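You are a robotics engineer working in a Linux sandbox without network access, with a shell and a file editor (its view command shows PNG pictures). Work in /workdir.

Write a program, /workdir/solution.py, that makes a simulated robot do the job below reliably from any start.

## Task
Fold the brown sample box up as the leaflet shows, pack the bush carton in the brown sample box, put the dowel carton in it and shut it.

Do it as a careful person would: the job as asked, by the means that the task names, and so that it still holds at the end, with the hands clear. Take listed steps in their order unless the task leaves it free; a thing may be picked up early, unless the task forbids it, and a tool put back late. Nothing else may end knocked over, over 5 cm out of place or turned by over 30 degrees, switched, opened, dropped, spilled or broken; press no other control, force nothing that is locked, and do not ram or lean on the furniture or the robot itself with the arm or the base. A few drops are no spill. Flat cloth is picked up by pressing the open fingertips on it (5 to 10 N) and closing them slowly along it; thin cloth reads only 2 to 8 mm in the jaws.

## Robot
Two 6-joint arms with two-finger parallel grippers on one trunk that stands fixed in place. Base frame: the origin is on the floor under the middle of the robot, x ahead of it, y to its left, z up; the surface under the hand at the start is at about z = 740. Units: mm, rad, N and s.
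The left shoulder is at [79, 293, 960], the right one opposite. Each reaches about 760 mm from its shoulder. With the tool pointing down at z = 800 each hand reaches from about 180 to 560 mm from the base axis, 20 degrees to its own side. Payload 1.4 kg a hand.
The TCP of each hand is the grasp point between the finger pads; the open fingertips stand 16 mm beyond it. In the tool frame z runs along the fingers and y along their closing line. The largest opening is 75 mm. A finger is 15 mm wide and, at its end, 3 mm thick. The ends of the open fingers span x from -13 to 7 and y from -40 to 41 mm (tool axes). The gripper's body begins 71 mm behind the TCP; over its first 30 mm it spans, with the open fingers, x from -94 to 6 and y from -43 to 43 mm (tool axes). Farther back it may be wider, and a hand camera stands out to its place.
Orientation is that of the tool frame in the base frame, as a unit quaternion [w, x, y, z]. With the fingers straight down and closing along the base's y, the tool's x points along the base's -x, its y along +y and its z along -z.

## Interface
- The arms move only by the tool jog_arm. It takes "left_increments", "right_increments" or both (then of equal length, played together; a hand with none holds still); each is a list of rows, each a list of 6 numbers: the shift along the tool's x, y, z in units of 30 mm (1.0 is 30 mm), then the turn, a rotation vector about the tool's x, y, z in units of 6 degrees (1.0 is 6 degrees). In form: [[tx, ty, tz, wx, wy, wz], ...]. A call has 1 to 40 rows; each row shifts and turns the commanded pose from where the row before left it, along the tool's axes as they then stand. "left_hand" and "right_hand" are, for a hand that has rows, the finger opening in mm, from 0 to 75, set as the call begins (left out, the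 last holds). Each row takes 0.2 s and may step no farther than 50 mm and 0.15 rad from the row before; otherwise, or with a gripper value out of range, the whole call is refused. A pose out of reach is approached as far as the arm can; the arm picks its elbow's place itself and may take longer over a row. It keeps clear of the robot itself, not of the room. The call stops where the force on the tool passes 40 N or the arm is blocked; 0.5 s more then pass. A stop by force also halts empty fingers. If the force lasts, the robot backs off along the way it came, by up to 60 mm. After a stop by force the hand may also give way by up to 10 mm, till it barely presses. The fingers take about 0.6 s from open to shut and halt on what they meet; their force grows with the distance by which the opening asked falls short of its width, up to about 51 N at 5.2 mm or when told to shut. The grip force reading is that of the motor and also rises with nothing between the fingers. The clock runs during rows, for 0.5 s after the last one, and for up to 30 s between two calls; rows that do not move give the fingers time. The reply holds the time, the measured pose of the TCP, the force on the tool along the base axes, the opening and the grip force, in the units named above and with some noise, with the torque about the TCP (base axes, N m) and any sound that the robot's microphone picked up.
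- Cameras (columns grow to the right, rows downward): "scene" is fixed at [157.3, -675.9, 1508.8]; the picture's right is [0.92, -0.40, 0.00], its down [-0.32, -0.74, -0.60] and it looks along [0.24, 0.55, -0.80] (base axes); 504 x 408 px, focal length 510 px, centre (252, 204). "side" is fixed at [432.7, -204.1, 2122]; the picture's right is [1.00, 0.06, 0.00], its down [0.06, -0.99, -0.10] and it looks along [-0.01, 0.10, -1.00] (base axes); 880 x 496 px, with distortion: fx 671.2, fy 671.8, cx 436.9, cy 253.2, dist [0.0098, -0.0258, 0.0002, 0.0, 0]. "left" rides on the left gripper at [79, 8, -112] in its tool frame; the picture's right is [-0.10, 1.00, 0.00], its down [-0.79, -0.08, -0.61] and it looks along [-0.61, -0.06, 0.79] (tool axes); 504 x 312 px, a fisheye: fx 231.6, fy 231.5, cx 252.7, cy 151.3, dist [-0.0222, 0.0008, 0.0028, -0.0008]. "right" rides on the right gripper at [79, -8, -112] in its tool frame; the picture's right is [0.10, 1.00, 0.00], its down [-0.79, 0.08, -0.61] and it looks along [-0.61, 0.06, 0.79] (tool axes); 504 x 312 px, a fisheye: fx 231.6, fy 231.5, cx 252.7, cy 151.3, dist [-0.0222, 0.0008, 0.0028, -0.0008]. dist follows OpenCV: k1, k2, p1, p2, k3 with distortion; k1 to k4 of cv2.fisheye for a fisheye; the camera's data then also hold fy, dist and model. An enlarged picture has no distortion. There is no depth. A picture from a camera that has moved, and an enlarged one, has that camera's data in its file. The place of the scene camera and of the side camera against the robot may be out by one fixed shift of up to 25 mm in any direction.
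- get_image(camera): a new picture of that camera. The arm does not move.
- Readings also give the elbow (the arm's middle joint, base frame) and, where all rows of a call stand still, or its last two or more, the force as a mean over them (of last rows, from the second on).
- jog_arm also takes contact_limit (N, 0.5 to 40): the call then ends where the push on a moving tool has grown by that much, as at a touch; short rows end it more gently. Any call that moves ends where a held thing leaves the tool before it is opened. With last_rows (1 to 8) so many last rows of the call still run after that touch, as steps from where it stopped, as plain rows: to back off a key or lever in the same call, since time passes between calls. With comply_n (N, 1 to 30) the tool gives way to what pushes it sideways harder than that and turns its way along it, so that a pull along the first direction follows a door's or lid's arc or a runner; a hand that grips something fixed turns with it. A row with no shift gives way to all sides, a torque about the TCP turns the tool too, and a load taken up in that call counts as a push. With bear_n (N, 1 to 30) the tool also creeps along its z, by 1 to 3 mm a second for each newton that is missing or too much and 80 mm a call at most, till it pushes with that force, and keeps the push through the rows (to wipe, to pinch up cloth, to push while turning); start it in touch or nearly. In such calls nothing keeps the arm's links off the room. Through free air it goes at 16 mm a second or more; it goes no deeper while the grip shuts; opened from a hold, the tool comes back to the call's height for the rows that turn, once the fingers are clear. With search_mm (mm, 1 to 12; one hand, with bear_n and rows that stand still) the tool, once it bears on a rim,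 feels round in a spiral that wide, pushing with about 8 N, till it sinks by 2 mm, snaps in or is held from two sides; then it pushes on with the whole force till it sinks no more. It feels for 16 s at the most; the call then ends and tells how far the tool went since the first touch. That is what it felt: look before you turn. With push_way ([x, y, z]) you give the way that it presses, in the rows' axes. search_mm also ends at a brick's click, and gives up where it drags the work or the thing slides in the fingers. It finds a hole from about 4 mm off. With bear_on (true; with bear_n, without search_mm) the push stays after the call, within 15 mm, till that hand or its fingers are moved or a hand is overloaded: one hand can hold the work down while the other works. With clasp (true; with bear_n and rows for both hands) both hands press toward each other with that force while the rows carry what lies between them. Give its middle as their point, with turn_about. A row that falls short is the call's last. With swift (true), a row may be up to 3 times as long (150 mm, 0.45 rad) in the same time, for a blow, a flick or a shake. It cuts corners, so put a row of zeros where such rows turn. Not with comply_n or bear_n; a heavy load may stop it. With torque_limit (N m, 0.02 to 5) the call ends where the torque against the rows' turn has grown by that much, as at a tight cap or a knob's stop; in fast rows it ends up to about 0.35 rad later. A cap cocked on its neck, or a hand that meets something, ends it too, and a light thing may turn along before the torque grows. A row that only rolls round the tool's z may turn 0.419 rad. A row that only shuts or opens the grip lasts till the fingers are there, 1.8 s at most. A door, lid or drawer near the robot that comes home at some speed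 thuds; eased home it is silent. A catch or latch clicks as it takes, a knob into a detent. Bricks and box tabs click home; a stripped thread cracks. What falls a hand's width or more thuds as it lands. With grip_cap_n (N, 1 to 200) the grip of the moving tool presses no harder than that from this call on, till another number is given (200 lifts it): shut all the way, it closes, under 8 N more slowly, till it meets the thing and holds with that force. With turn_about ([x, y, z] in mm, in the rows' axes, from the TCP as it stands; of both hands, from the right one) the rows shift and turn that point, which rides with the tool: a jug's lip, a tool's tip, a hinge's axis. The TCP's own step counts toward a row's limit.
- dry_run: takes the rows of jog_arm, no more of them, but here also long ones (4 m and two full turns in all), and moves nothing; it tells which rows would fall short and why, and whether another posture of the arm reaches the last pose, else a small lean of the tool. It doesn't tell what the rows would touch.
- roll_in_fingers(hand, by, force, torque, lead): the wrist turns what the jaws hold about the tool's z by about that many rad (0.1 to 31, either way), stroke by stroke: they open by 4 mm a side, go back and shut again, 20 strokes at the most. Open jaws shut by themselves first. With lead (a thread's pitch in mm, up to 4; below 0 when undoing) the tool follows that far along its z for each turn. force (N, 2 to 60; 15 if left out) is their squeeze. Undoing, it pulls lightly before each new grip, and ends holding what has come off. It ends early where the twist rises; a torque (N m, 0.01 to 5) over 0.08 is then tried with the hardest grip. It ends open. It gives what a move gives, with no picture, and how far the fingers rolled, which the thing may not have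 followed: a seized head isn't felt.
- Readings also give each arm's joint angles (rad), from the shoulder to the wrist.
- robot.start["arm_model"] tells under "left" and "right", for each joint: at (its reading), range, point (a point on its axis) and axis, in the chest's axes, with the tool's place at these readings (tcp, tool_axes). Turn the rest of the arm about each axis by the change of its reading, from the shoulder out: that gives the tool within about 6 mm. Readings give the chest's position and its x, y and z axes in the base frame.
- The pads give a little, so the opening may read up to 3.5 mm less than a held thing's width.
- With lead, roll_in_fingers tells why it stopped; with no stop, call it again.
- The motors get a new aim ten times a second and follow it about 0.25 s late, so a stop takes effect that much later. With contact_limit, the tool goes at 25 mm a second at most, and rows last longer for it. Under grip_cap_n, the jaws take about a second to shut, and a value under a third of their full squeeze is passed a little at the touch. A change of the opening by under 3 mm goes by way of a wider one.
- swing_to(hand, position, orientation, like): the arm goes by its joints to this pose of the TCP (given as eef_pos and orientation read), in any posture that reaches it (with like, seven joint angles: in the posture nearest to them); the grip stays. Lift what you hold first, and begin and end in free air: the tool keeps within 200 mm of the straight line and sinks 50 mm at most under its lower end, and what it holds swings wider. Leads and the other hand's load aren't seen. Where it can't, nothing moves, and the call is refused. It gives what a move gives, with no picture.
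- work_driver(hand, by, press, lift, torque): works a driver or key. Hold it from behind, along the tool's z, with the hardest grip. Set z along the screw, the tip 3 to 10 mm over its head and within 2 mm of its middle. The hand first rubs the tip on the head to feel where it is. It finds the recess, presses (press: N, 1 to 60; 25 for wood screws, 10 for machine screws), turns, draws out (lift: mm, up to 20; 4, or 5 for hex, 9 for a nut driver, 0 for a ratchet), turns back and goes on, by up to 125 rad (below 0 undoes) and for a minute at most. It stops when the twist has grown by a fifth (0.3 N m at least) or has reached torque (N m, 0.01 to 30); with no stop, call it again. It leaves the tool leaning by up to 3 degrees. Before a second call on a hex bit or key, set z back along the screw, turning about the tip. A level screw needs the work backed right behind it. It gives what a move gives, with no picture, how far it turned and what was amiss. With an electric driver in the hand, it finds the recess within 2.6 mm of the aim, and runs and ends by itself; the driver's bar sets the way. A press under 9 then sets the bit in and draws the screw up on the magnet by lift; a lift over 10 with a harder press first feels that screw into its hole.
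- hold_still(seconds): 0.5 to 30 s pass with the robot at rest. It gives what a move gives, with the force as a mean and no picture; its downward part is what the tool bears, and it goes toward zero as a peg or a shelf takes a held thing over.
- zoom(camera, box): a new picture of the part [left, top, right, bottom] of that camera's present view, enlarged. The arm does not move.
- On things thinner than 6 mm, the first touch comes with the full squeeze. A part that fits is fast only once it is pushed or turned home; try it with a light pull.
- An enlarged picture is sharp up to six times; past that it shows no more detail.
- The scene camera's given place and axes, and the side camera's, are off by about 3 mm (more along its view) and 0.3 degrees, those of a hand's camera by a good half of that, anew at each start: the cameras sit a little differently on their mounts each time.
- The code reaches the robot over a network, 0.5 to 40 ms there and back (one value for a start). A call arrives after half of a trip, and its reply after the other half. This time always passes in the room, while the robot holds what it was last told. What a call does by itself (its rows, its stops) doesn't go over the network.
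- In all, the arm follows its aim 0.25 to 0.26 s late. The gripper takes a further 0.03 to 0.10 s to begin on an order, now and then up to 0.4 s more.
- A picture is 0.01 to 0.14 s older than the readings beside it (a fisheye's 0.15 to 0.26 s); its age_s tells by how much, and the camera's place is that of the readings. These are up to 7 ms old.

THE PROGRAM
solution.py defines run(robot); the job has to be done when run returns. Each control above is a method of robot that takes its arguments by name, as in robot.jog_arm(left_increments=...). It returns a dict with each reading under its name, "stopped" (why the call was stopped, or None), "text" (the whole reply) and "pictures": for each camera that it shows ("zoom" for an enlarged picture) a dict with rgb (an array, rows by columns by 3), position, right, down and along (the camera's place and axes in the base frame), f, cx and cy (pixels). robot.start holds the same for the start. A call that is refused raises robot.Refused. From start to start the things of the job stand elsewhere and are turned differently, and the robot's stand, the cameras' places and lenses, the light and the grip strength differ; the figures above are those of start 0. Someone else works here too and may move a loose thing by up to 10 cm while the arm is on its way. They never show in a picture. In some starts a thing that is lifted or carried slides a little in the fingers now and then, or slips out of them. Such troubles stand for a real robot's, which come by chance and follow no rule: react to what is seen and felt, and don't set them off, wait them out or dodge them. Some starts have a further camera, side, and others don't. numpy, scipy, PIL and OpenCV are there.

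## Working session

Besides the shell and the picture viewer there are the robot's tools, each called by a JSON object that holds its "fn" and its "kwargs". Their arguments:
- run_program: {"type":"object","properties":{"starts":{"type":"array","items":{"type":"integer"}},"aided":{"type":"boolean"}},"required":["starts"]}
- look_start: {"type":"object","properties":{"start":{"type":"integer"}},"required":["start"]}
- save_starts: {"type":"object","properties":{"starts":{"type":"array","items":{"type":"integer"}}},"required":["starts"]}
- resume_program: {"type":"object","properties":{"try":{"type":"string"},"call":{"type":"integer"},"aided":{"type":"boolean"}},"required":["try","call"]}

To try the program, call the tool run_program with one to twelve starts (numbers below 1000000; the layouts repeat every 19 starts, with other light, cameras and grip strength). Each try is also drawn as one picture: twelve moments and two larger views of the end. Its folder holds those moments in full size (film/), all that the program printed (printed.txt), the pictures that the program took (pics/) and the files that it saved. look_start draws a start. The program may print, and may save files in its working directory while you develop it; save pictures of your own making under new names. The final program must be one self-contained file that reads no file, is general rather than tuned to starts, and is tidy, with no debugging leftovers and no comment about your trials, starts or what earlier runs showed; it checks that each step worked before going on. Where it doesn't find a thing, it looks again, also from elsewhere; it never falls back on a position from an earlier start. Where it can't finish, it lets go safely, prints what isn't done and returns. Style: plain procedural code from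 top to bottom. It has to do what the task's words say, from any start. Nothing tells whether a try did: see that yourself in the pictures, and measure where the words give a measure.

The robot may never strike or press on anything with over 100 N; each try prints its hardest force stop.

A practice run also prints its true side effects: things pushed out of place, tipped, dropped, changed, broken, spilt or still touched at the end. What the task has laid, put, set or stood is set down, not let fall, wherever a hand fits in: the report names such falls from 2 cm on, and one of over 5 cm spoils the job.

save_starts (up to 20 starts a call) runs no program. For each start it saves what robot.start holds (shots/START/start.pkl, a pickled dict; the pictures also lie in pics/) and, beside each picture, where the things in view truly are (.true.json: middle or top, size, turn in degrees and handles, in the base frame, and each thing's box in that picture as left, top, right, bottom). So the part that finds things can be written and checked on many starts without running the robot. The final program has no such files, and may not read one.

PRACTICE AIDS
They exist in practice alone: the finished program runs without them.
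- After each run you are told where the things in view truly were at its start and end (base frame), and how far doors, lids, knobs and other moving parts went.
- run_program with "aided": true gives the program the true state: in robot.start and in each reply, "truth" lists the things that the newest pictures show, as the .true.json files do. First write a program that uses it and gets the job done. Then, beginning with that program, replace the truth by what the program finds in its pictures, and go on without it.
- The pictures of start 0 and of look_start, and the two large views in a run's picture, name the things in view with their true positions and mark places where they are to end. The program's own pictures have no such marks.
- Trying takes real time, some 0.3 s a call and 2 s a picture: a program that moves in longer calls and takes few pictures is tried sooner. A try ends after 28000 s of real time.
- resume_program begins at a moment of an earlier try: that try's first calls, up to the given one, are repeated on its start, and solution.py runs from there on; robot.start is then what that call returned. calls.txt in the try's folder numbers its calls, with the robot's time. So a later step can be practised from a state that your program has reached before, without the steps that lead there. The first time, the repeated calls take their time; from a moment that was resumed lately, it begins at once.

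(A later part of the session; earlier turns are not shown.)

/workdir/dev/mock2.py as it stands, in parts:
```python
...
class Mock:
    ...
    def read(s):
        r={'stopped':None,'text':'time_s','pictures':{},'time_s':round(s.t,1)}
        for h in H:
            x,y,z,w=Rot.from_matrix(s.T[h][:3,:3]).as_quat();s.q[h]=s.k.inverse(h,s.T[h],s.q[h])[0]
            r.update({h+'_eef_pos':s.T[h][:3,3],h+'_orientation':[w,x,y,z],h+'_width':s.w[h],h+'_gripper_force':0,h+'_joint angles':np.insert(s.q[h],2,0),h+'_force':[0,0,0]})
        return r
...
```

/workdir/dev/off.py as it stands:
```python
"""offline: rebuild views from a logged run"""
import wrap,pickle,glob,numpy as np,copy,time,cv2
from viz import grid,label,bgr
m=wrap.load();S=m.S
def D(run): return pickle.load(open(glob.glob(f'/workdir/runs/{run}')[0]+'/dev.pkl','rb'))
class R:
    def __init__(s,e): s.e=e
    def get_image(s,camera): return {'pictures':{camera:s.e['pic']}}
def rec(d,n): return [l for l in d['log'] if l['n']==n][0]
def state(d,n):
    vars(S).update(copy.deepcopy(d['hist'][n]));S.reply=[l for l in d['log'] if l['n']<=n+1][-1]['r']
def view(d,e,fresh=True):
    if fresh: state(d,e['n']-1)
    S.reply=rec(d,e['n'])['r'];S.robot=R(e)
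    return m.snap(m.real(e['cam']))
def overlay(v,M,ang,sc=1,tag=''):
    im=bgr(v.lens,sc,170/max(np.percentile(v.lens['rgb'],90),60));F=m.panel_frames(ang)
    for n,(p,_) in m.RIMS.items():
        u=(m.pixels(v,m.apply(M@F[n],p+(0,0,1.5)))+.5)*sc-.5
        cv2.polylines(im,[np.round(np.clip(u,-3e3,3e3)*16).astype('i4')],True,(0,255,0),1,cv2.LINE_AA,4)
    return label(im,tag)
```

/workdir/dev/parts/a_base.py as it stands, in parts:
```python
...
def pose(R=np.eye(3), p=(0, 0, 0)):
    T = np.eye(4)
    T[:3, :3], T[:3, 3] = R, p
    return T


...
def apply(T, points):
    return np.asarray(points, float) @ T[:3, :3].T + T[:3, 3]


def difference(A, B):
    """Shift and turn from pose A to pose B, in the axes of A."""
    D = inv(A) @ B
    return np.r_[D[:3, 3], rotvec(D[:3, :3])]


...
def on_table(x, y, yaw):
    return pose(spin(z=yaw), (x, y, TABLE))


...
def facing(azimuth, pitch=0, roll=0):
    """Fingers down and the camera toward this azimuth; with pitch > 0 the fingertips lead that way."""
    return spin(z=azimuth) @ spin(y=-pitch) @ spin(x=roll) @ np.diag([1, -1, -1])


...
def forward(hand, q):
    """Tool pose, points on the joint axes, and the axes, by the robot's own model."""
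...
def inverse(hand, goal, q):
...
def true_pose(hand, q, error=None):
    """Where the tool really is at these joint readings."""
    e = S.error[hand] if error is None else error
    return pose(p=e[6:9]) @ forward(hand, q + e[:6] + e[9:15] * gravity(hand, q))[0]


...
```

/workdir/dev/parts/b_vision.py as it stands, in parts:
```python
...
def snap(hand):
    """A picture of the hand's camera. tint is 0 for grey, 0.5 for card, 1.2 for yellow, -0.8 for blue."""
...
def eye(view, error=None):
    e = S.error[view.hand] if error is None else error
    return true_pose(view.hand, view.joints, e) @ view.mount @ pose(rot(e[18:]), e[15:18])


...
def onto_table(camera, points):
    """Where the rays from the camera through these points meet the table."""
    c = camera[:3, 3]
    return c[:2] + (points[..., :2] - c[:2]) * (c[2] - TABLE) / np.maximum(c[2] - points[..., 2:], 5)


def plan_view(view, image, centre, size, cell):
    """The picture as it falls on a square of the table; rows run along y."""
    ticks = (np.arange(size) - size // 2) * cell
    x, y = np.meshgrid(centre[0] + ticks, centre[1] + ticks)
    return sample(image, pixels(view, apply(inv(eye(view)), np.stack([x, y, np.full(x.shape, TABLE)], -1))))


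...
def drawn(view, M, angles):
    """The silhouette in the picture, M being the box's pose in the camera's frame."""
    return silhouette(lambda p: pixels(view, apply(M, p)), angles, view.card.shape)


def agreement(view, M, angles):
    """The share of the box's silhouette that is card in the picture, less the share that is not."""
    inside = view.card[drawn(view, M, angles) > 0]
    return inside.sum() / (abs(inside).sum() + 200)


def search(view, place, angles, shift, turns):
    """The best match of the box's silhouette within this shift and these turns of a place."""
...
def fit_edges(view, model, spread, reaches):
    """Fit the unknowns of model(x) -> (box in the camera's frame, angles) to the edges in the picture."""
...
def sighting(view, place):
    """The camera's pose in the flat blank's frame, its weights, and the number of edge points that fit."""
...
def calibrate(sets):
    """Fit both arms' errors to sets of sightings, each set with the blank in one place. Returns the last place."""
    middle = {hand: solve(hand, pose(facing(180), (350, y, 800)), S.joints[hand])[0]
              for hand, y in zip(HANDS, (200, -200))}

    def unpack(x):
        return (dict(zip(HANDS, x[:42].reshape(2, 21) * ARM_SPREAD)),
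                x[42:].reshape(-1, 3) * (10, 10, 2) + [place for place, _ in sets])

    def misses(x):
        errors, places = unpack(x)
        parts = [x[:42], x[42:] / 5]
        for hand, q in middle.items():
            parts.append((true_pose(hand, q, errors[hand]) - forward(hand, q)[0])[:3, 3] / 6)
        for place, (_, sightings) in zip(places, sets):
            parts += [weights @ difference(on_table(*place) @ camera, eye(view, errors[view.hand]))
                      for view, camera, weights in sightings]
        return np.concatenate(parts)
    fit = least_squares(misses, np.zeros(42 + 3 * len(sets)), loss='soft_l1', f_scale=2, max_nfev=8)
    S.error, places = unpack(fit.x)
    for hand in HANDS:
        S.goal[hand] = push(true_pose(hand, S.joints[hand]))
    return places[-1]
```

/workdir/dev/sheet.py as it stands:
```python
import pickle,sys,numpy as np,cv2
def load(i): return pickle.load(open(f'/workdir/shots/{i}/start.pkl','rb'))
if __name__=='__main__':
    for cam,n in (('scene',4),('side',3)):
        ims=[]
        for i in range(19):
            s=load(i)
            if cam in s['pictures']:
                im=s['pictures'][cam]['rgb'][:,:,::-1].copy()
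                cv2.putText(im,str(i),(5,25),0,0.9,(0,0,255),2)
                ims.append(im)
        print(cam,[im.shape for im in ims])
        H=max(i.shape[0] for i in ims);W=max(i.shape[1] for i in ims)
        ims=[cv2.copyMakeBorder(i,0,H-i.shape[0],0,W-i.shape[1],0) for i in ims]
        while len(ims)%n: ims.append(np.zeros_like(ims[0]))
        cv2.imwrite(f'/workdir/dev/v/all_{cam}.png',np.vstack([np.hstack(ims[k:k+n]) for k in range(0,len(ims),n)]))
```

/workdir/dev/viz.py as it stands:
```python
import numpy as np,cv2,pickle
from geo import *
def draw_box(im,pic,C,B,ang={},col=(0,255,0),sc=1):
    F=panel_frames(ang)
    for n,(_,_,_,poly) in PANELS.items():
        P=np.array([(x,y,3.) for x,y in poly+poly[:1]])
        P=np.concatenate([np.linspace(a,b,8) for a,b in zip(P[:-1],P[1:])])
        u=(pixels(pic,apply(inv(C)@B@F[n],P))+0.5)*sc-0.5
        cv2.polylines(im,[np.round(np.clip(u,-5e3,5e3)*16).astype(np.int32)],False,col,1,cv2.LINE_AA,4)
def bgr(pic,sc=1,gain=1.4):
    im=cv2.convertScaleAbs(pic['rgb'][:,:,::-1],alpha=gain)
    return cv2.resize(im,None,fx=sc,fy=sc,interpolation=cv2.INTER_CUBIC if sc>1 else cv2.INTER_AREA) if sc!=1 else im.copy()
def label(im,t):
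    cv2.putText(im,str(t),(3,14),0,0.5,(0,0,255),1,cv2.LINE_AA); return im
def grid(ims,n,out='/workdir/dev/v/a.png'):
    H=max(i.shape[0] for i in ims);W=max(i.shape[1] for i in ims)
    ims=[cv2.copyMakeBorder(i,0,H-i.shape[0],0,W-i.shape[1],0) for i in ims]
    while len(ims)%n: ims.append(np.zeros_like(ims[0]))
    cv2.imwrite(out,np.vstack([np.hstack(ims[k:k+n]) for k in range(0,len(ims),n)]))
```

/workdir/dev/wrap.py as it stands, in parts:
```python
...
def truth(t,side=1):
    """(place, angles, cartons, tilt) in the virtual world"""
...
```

```bash
cd /workdir/dev; python3 - <<'E'
s=open('off.py').read()
s=s.replace("def rec(d,n): return [l for l in d['log'] if l['n']==n][0]","def rec(d,n): return [l for l in d['log'] if l['n']<=n and 'left_eef_pos' in l['r']][-1]")
s=s.replace("S.reply=[l for l in d['log'] if l['n']<=n+1][-1]['r']","S.reply=rec(d,n)['r']")
open('off.py','w').write(s)
E
python3 t1.py
```

```text
start 0 [ 389. -144.] 185 grey [0.0, -0.0, 0.01, 0.01, -0.01, 0.04, 0.0, -0.01, 0.0, -0.0] card [0.48, 0.48, 0.48, 0.48] 0.08
   [(np.int64(117), np.float32(0.91), [353.0, -280.0, 2.0]), (np.int64(282), np.float32(0.97), [354.0, -156.0, 179.0]), (np.int64(94), np.float32(0.91), [416.0, -271.0, 8.0]), (np.int64(260), np.float32(0.98), [403.0, -126.0, 183.0])] 0.73
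   [(282, 0.97), (259, 0.98), (153, 0.97), (205, 0.98), (225, 0.96), (157, 0.99), (21, 0.8), (160, 0.98), (85, 0.97), (152, 0.99)] 0.86
   [ 375.  -150.3  183.8] 0.4 [[0.5, -0.3, -0.2, 0.4, 0.6, 5.3, -8.9, 1.9, -0.9], [-0.4, -0.3, -1.0, 4.3, 1.8, -0.8, -7.0, 0.3, -7.2]]
   [1.8 2.4 1.5 2.8 2.  2.1 1.  2.5 3.9]
start 1 [ 443. -338.] 164 grey [0.0, 0.0, 0.02, 0.02, -0.0, 0.01, 0.0, -0.0, 0.0, -0.0] card [0.48, 0.48, 0.48, 0.48] 0.08
   [(np.int64(124), np.float32(0.89), [398.0, -458.0, 344.0]), (np.int64(234), np.float32(0.95), [442.0, -352.0, 163.0]), (np.int64(84), np.float32(0.9), [412.0, -462.0, 352.0]), (np.int64(272), np.float32(0.97), [446.0, -327.0, 166.0])] 0.77
   [(234, 0.95), (272, 0.97), (181, 0.94), (197, 0.98), (157, 0.89), (102, 0.98), (0, 0.0), (244, 0.98), (45, 0.78), (207, 0.98)] 0.79
   [ 445.1 -341.9  163.8] 0.33 [[0.1, 0.1, -0.4, -0.2, 1.3, 0.4, -4.9, 1.4, 0.3], [-0.2, -0.5, -1.2, 0.6, 1.6, 1.8, -5.5, -1.2, -6.8]]
   [1.9 2.9 1.5 2.  1.4 1.8 1.7 1.3]
start 2 [ 294. -165.] 203 grey [0.0, -0.0, 0.02, 0.02, -0.0, 0.04, 0.0, -0.0, -0.0, -0.0] card [0.48, 0.48, 0.48, 0.48] 0.07
   [(np.int64(114), np.float32(0.92), [368.0, -288.0, 21.0]), (np.int64(221), np.float32(0.97), [313.0, -165.0, 204.0]), (np.int64(73), np.float32(0.9), [352.0, -304.0, 28.0]), (np.int64(203), np.float32(0.98), [281.0, -189.0, 208.0])] 0.59
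   [(221, 0.97), (203, 0.98), (149, 0.97), (151, 0.96), (166, 0.96), (129, 0.98), (0, -0.66), (158, 0.98), (71, 0.94), (151, 0.98)] 0.77
   [ 303.6 -158.1  204.2] 0.31 [[-0.4, -0.0, 0.1, 0.9, -1.4, -0.3, 1.0, 11.6, 2.2], [-0.0, -0.3, -0.5, -3.8, -1.6, 3.8, -9.4, 4.0, 0.2]]
   [3.4 3.4 9.3 2.9 9.2 4.5 2.3 2.8 2.9]
start 5 [ 363. -188.] 159 grey [0.0, -0.0, 0.03, 0.02, -0.01, 0.04, 0.01, -0.01, 0.0, -0.0] card [0.48, 0.48, 0.47, 0.48] 0.06
   [(np.int64(109), np.float32(0.87), [286.0, -293.0, 339.0]), (np.int64(211), np.float32(0.94), [347.0, -194.0, 158.0]), (np.int64(84), np.float32(0.92), [316.0, -309.0, 340.0]), (np.int64(206), np.float32(0.97), [373.0, -174.0, 158.0])] 0.63
   [(211, 0.94), (206, 0.97), (132, 0.92), (162, 0.96), (194, 0.89), (118, 0.97), (5, -0.31), (159, 0.97), (62, 0.76), (143, 0.97)] 0.83
   [ 357.8 -189.6  159. ] 0.34 [[0.3, -0.0, -0.2, -1.5, 1.6, 1.4, -13.4, 0.2, 2.0], [-0.1, -0.1, -0.4, 3.1, 1.1, -0.9, 4.4, 0.2, -3.4]]
   [1.5 1.9 1.9 3.5 2.1 1.9 1.7 2.9]
start 7 [ 374. -312.] 193 grey [-0.0, -0.0, 0.02, 0.03, -0.01, 0.02, 0.0, -0.01, -0.0, -0.01] card [0.47, 0.48, 0.47, 0.48] 0.06
   [(np.int64(126), np.float32(0.9), [422.0, -435.0, 14.0]), (np.int64(266), np.float32(0.96), [396.0, -327.0, 195.0]), (np.int64(108), np.float32(0.91), [417.0, -438.0, 18.0]), (np.int64(261), np.float32(0.97), [379.0, -312.0, 195.0])] 0.64
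   [(266, 0.96), (261, 0.97), (167, 0.94), (195, 0.97), (179, 0.9), (92, 0.98), (0, 0.0), (199, 0.98), (23, 0.46), (190, 0.98)] 0.73
   [ 393.8 -327.   195.1] 0.28 [[0.0, 0.2, 0.1, 0.8, 1.1, -0.1, 4.4, -10.2, 0.2], [-0.3, -0.2, -0.1, -0.8, -0.3, 0.2, 8.7, -17.5, 2.1]]
   [2.7 5.4 6.7 6.2 5.8 4.  5.3 6.3]
start 15 [ 425. -182.] 348 grey [0.0, -0.0, 0.03, 0.03, -0.01, 0.04, 0.01, -0.0, 0.01, -0.0] card [0.48, 0.48, 0.48, 0.48] 0.06
   [(np.int64(252), np.float32(0.96), [411.0, -184.0, 348.0]), (np.int64(119), np.float32(0.87), [437.0, -58.0, 166.0]), (np.int64(237), np.float32(0.98), [425.0, -177.0, 348.0]), (np.int64(97), np.float32(0.92), [455.0, -50.0, 165.0])] 0.59
   [(252, 0.96), (237, 0.97), (244, 0.96), (219, 0.97), (205, 0.95), (175, 0.98), (77, 0.96), (148, 0.98), (102, 0.98), (188, 0.97)] 0.88
   [ 424.1 -182.4  -11.9] 0.39 [[0.4, -0.9, -0.9, -1.8, 2.2, 0.2, -16.3, -1.4, -6.0], [0.3, -0.6, -0.9, 0.8, 1.6, 0.5, -6.3, 0.9, -5.3]]
   [2.6 2.5 2.  2.1 1.8 2.6 2.9 1.4 3.1 2.8]
```

```bash
cd /workdir/dev; cat > t2.py <<'E'
from off import *
import sheet
from scipy.optimize import least_squares
TP=np.load('true_poses.npy');ALL={}
for i in (0,1,2,5,7,15):
    d=D(f'062_start{i}');state(d,1);S.grey={}
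    V=[view(d,e,False) for e in d['pics']];p=np.r_[TP[i,:2],np.degrees(TP[i,2])];sg=[]
    for v in V:
        C,W,n=m.sighting(v,m.search(v,p,{},70,(-6,0,6)))
        if n>80: sg.append((v,C,W))
    for h in m.HANDS:
        def f(x): return np.concatenate([x]+[W@m.difference(m.on_table(*p)@C,m.eye(v,x*m.ARM_SPREAD)) for v,C,W in sg if v.hand==h])
        s=least_squares(f,np.zeros(21));e=s.x*m.ARM_SPREAD
        q0=d['hist'][0]['joints'][h];sgn=1 if h=='left' else -1
        Q=[q0]+[m.inverse(h,m.pose(m.facing(180),(x,sgn*y,z)),q0)[0] for x,y,z in((350,200,800),(300,300,950),(400,300,760))]
        print(i,h[0],round(s.fun[21:].std(),2),(e[:9]*np.r_[[57.3]*6,1,1,1]).round(1),*[(m.true_pose(h,q,e)-m.forward(h,q)[0])[:3,3].round() for q in Q])
    t=time.time();pl=m.calibrate([(p+[20,-15,2],sg)]);print('     free',(pl-p).round(1),round(time.time()-t,2))
E
sed -i "s/fit = least_squares(misses, np.zeros(42 + 3 \* len(sets)), loss='soft_l1', f_scale=2, max_nfev=8)/fit = least_squares(misses, np.zeros(42 + 3 * len(sets)), max_nfev=10)\n    fit = least_squares(misses, fit.x, loss='soft_l1', f_scale=2, max_nfev=6)/" parts/b_vision.py; python3 t2.py
```

```text
0 l 0.69 [-0.3 -0.  -0.5  0.4  0.7  5.4 -2.3  4.1 -0.7] [-0.  3.  3.] [1. 3. 2.] [-1.  3.  2.] [1. 4. 3.]
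0 r 0.75 [  0.4  -0.5  -1.7   5.    1.8  -0.9   8.7   1.4 -11.2] [ -1. -12.   0.] [ 2. -4. -0.] [-4. -3.  2.] [ 2. -2.  0.]
     free [-2.6 -0.2 -0.3] 0.62
1 l 0.66 [ 0.1  0.2 -0.4 -0.3  1.3  0.3 -6.9  5.6  0.6] [-6.  9. -0.] [-4.  8. -1.] [-4.  9.  0.] [-5.  9. -1.]
1 r 0.74 [-0.2 -0.5 -1.1  0.5  1.6  1.8 -7.4  3.2 -6.7] [-10.  -0.   1.] [ 1.  1. -0.] [-4. -1.  0.] [ 0. -1. -0.]
     free [ 2.  -4.7 -0. ] 0.51
2 l 0.69 [-0.8  0.8 -0.2  0.4 -1.7 -2.3  0.   3.9  3.6] [-1.  4.  1.] [-3.  6.  2.] [-2.  4.  2.] [-3.  5.  1.]
2 r 0.69 [ -0.8  -0.2  -0.9  -3.8  -1.6   4.5 -22.2  -1.8  -0.8] [-5. 11.  2.] [-1.  8.  1.] [-2.  3.  1.] [0. 1. 0.]
     free [ 3.1 -6.1  0.1] 0.58
5 l 0.42 [  0.1   0.1  -0.3  -1.6   1.6   1.6 -11.    1.1   2.7] [-5.  7.  3.] [-2.  1.  2.] [-3.  4.  2.] [-2.  4.  2.]
5 r 0.82 [ 0.4  0.1 -0.6  3.1  1.  -0.7  9.9 -1.2 -4.2] [-0. -5.  1.] [ 2. -5.  1.] [-0. -3.  1.] [ 2. -2.  1.]
     free [-0.8  1.3 -0.3] 0.52
7 l 0.54 [ 0.6  0.4 -0.2  1.1  0.9 -1.6  4.4  7.4  0.7] [1. 7. 1.] [ 0. 10.  1.] [0. 9. 1.] [0. 8. 1.]
7 r 0.71 [-0.7  0.  -1.  -0.  -0.5  1.6 -8.1 -0.9 -1.3] [-4. -1.  3.] [0. 0. 3.] [-3. -1.  3.] [ 0. -2.  3.]
     free [ 3.3 -3.9  0.6] 0.54
15 l 0.66 [  0.3  -0.8  -1.2  -1.6   2.2   0.1 -15.3  -0.5  -6.4] [-7.  9.  2.] [ 2. -1. -1.] [-3.  4.  0.] [ 2.  4. -0.]
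15 r 0.78 [ 0.  -0.6 -1.1  1.   1.7  0.3 -6.1  1.9 -6.5] [-5. -3.  1.] [ 0. -1.  1.] [-5. -3.  1.] [-0. -3.  1.]
     free [1.  1.  0.1] 0.61
```

```bash
cd /workdir/dev; python3 - <<'E'
s=open('parts/b_vision.py').read()
s=s.replace("forward(hand, q)[0])[:3, 3] / 6)","forward(hand, q)[0])[:3, 3] / (4, 6, 3))")
s+='''

def measure_box(view, place, unsure):
    """The box's place and hinge angles that fit this picture, or None."""
    camera, angles = eye(view), dict(S.angles)
    M = inv(camera) @ on_table(*place)
    for name in unsure:
        def score(a):
            return (drawn(view, M, {**angles, name: a}) * view.card).sum() - 3 * abs(a - S.angles[name])
        angles[name] = max([angles[name], *range(0, 112, 6)], key=score)
    names = [name for name in PANELS if angles[name] or name in unsure]
    spread = np.r_[[0.4] * 3, [0.003] * 3, 15, 15, 4, [8 if name in unsure else 1.5 for name in names]]

    def model(x):
        return (inv(camera @ pose(rot(x[3:6]), x[:3])) @ on_table(*place + x[6:9]),
                {**angles, **{name: angles[name] + d for name, d in zip(names, x[9:])}})
    x, _, count = fit_edges(view, model, spread, (10, 6, 3))
    if count >= 40 and agreement(view, *model(x)) > 0.85:
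        return place + x[6:9], model(x)[1]
    return None


def look(hand, *unsure):
    """Find the box from where the hand is. The angles of the panels named may be far from what is expected."""
    view = snap(hand)
    for shift, turns in ((25, (0, -3, 3)), (130, range(-36, 37, 4))):
        found = measure_box(view, search(view, S.place, S.angles, shift, turns), unsure)
        if found:
            S.place, S.angles = found
            return True
    return False


def find_carton(view, name, centre, radius):
    """The carton's place on the table within this radius of a point, or None."""
    cell, camera = radius / 120, eye(view)
    tint = plan_view(view, view.tint, centre, 241, cell)
    blobs = cv2.morphologyEx(np.uint8(tint < -0.35 if name == 'bush' else tint > 0.85), cv2.MORPH_CLOSE,
                             np.ones((5, 5)))
    corners = (np.indices((2, 2, 2)).reshape(3, -1).T - (0.5, 0.5, 0)) * CARTONS[name]
    turns = np.linspace(0, 2 * np.pi, 36, endpoint=False)
    directions = np.array([np.cos(turns), np.sin(turns)])
    found = []
    for contour in cv2.findContours(blobs, cv2.RETR_EXTERNAL, cv2.CHAIN_APPROX_NONE)[0]:
        if 1500 < cv2.contourArea(cv2.convexHull(contour)) * cell ** 2 < 12000:
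            points = (contour[:, 0] - 120) * cell + centre[:2]
            extent = (points @ directions).max(0) + cell / 3

            def misses(place):
                return (onto_table(camera, apply(on_table(*place), corners)) @ directions).max(0) - extent
            for yaw in (0, 60, 120):
                fit = least_squares(misses, (*points.mean(0), yaw), loss='soft_l1', max_nfev=15)
                found.append((fit.fun.std() + abs(fit.fun.mean()), *fit.x))
    return np.array(min(found)[1:]) if found and min(found)[0] < 2 + cell else None
'''
open('parts/b_vision.py','w').write(s)
E
cat > t3.py <<'E'
from off import *
TP=np.load('true_poses.npy')
for i in (0,1,2,5,7,15):
    d=D(f'062_start{i}');state(d,1);S.grey={}
    V=[view(d,e,False) for e in d['pics']];p=np.r_[TP[i,:2],np.degrees(TP[i,2])];sg=[]
    for v in V[:6]:
        C,W,n=m.sighting(v,m.search(v,p,{},70,(-6,0,6)))
        if n>80: sg.append((v,C,W))
    pl=m.calibrate([(p,sg)]);c={}
    for l in d['log']: c.update(wrap.truth(l['r'].get('truth'))[2])
    print(i,(pl-p).round(1));t=time.time()
    for name in c:
        o=[]
        for v in V[::2]+V[1:4:2]:
            f=m.find_carton(v,name,np.array([450,100]),400)
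            o.append(None if f is None else [round(x) for x in (f-c[name][:3]+[0,0,90])%[1e9,1e9,180]*[0,0,1]-[0,0,90]+(f-c[name][:3])*[1,1,0]])
        print('  ',name,o)
    print('  ',time.time()-t)
E
python3 t3.py
```

```text
0 [-0.8 -0.6 -0.5]
   bush [[2, 2, 1], [3, 1, 3], [3, 2, 0], [0, 1, -1], [-2, 1, -1], None, None]
   dowel [None, None, None, [0, 2, 1], [-1, 4, 0], None, None]
   0.16966962814331055
1 [ 0.4 -5.4 -0.2]
   bush [None, None, None, None, None, None, None]
   dowel [None, None, None, [-2, 0, 2], [-3, 1, 1], None, None]
   0.17093634605407715
2 [ 2.  -6.7 -0.1]
   bush [None, None, [5, -2, -1], None, None, None, None]
   dowel [None, None, None, None, None, None, None]
   0.14913105964660645
5 [-1.5  0.9 -0.5]
   bush [None, None, None, [0, 1, 2], None, None, None]
   dowel [[1, -1, 1], None, [2, -3, -1], None, [-2, -3, 0], None, None]
   0.11074018478393555
7 [ 2.9 -4.   0.5]
   bush [None, None, [-531, -267, -64], None, None, None, None]
   dowel [None, None, [-2, 4, 1], None, [-2, 1, 1], None, None]
   0.13258147239685059
15 [2.4 0.7 0. ]
   bush [[-1, 2, -2], [2, 2, -2], [1, 2, 0], [0, 1, -1], [0, 1, 1], None, None]
   dowel [None, None, None, None, None, None, None]
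   0.13849115371704102
```

```bash
cd /workdir/dev; cat > t4.py <<'E'
from off import *
TP=np.load('true_poses.npy');ims=[]
for i in (1,2,7,15):
    d=D(f'062_start{i}');state(d,1);S.grey={}
    V=[view(d,e,False) for e in d['pics']];p=np.r_[TP[i,:2],np.degrees(TP[i,2])];sg=[]
    for v in V[:6]:
        C,W,n=m.sighting(v,m.search(v,p,{},70,(-6,0,6)))
        if n>80: sg.append((v,C,W))
    pl=m.calibrate([(p,sg)]);c={}
    for l in d['log']: c.update(wrap.truth(l['r'].get('truth'))[2])
    for name in ('bush','dowel'):
        for v in (V[0],V[2]):
            im=m.plan_view(v,bgr(v.lens,1,1.3),c[name],161,1);t=m.plan_view(v,v.tint,c[name],161,1)
            ims+=[im,cv2.applyColorMap(np.uint8(np.clip(t*100+110,0,255)),cv2.COLORMAP_JET)]
            cs=(np.indices((2,2,2)).reshape(3,-1).T-(.5,.5,0))*m.CARTONS[name]
            for u in m.onto_table(m.eye(v),m.apply(m.on_table(*c[name][:3]),cs))-c[name][:2]+80: cv2.circle(ims[-1],tuple(int(a) for a in u),1,(0,0,0),-1)
grid(ims,8)
E
python3 t4.py
```

```text
(no output)
```

View /workdir/dev/v/a.png

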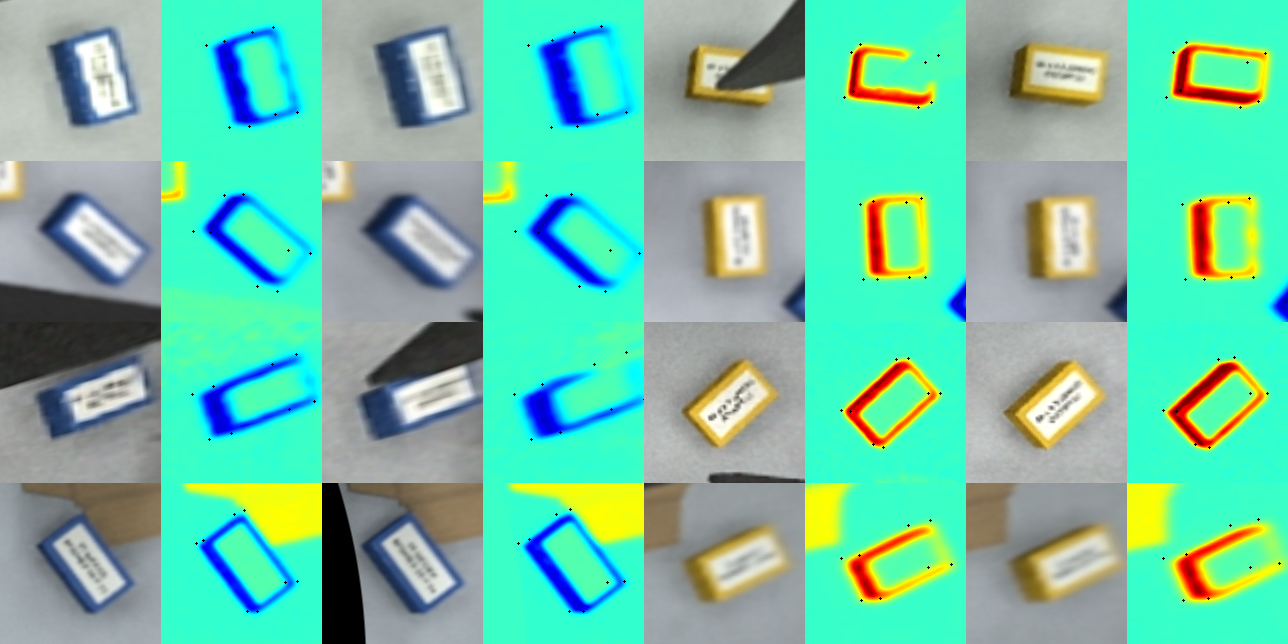

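```bash
cd /workdir/dev; python3 - <<'E'
s=open('parts/b_vision.py').read()
s=s.replace("tint < -0.35 if name == 'bush' else tint > 0.85","tint < -0.28 if name == 'bush' else tint > 0.72")
s=s.replace("if 1500 < cv2.contourArea","if 1000 < cv2.contourArea")
s=s.replace("""                found.append((fit.fun.std() + abs(fit.fun.mean()), *fit.x))
    return np.array(min(found)[1:]) if found and min(found)[0] < 2 + cell else None""","""                distance = np.linalg.norm((*fit.x[:2], TABLE) - camera[:3, 3])
                if fit.x[0] > 220:
                    found.append(((fit.fun.std() + abs(fit.fun.mean()) / 2) / distance, *fit.x))
    return np.array(min(found)[1:]) if found and min(found)[0] < 0.015 else None""")
open('parts/b_vision.py','w').write(s)
E
python3 t3.py
```

```text
0 [-0.8 -0.6 -0.5]
   bush [[2, 2, 0], [3, 2, 0], [4, 2, -1], [0, 1, -1], [-2, 1, -1], None, None]
   dowel [[2, 3, 0], [2, 4, 1], None, [0, 3, 1], [-1, 4, 0], None, None]
   0.19151854515075684
1 [ 0.4 -5.4 -0.2]
   bush [[2, -1, -1], [7, -1, -2], None, [2, -1, -1], None, None, None]
   dowel [None, [2, -1, 2], None, [-2, 0, 0], [-3, 0, 0], None, None]
   0.1723318099975586
2 [ 2.  -6.7 -0.1]
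   bush [None, None, [5, -2, 0], None, None, [2, -6, -3], [4, -7, -2]]
   dowel [None, None, None, None, None, None, None]
   0.1602177619934082
5 [-1.5  0.9 -0.5]
   bush [None, [3, 1, 0], None, [0, 0, 0], None, None, None]
   dowel [[1, -2, 2], [3, -3, 2], [2, -5, 1], None, [-2, -4, 1], None, None]
   0.11254334449768066
7 [ 2.9 -4.   0.5]
   bush [[2, 0, -1], None, None, [4, 4, -1], None, None, None]
   dowel [[-2, 1, 2], [-1, 2, 2], [-2, 4, 0], [0, 2, 3], [-2, 1, 1], None, None]
   0.14193439483642578
15 [2.4 0.7 0. ]
   bush [[-1, 2, 0], [2, 2, -1], [1, 1, 0], [-1, 1, 0], [-1, 1, 0], [0, 0, -1], [1, 1, -1]]
   dowel [None, None, None, None, None, None, None]
   0.16001057624816895
```

```bash
cd /workdir/dev; cat > t5.py <<'E'
from off import *
TP=np.load('true_poses.npy')
for i in (2,15,1):
    d=D(f'062_start{i}');state(d,1);S.grey={}
    V=[view(d,e,False) for e in d['pics']];p=np.r_[TP[i,:2],np.degrees(TP[i,2])];sg=[]
    for v in V[:6]:
        C,W,n=m.sighting(v,m.search(v,p,{},70,(-6,0,6)))
        if n>80: sg.append((v,C,W))
    pl=m.calibrate([(p,sg)]);c={}
    for l in d['log']: c.update(wrap.truth(l['r'].get('truth'))[2])
    for v in (V[0],V[2]):
        t=m.plan_view(v,v.tint,c['dowel'],61,2.);print(i,np.percentile(t,[90,95,99,100]).round(2),'card',np.percentile(v.tint[v.card>0],[50,90,99,99.9]).round(2))
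        t=m.plan_view(v,v.tint,np.array([450,100]),241,400/120)
        b=cv2.morphologyEx(np.uint8(t>.72),cv2.MORPH_CLOSE,np.ones((5,5)))
        print([(round(cv2.contourArea(cv2.convexHull(k))*11.1),((k[:,0].mean(0)-120)*3.33+[450,100]).round().tolist()) for k in cv2.findContours(b,0,1)[0]])
E
python3 t5.py
```

```text
2 [0.61 0.98 1.3  1.4 ] card [0.48 0.5  0.62 0.7 ]
[(1304, [504.0, 171.0])]
2 [0.69 1.1  1.36 1.45] card [0.48 0.5  0.63 0.75]
[(1493, [509.0, 174.0])]
15 [0.65 0.95 1.25 1.37] card [0.48 0.5  0.62 0.72]
[(2542, [604.0, 136.0])]
15 [0.73 1.03 1.3  1.4 ] card [0.48 0.5  0.63 0.7 ]
[(2736, [612.0, 135.0])]
1 [0.69 1.02 1.31 1.67] card [0.48 0.5  0.64 0.78]
[(0, [448.0, 50.0]), (3147, [430.0, 76.0])]
1 [0.88 1.27 1.59 1.85] card [0.48 0.53 0.64 0.78]
[(4290, [443.0, 69.0])]
```

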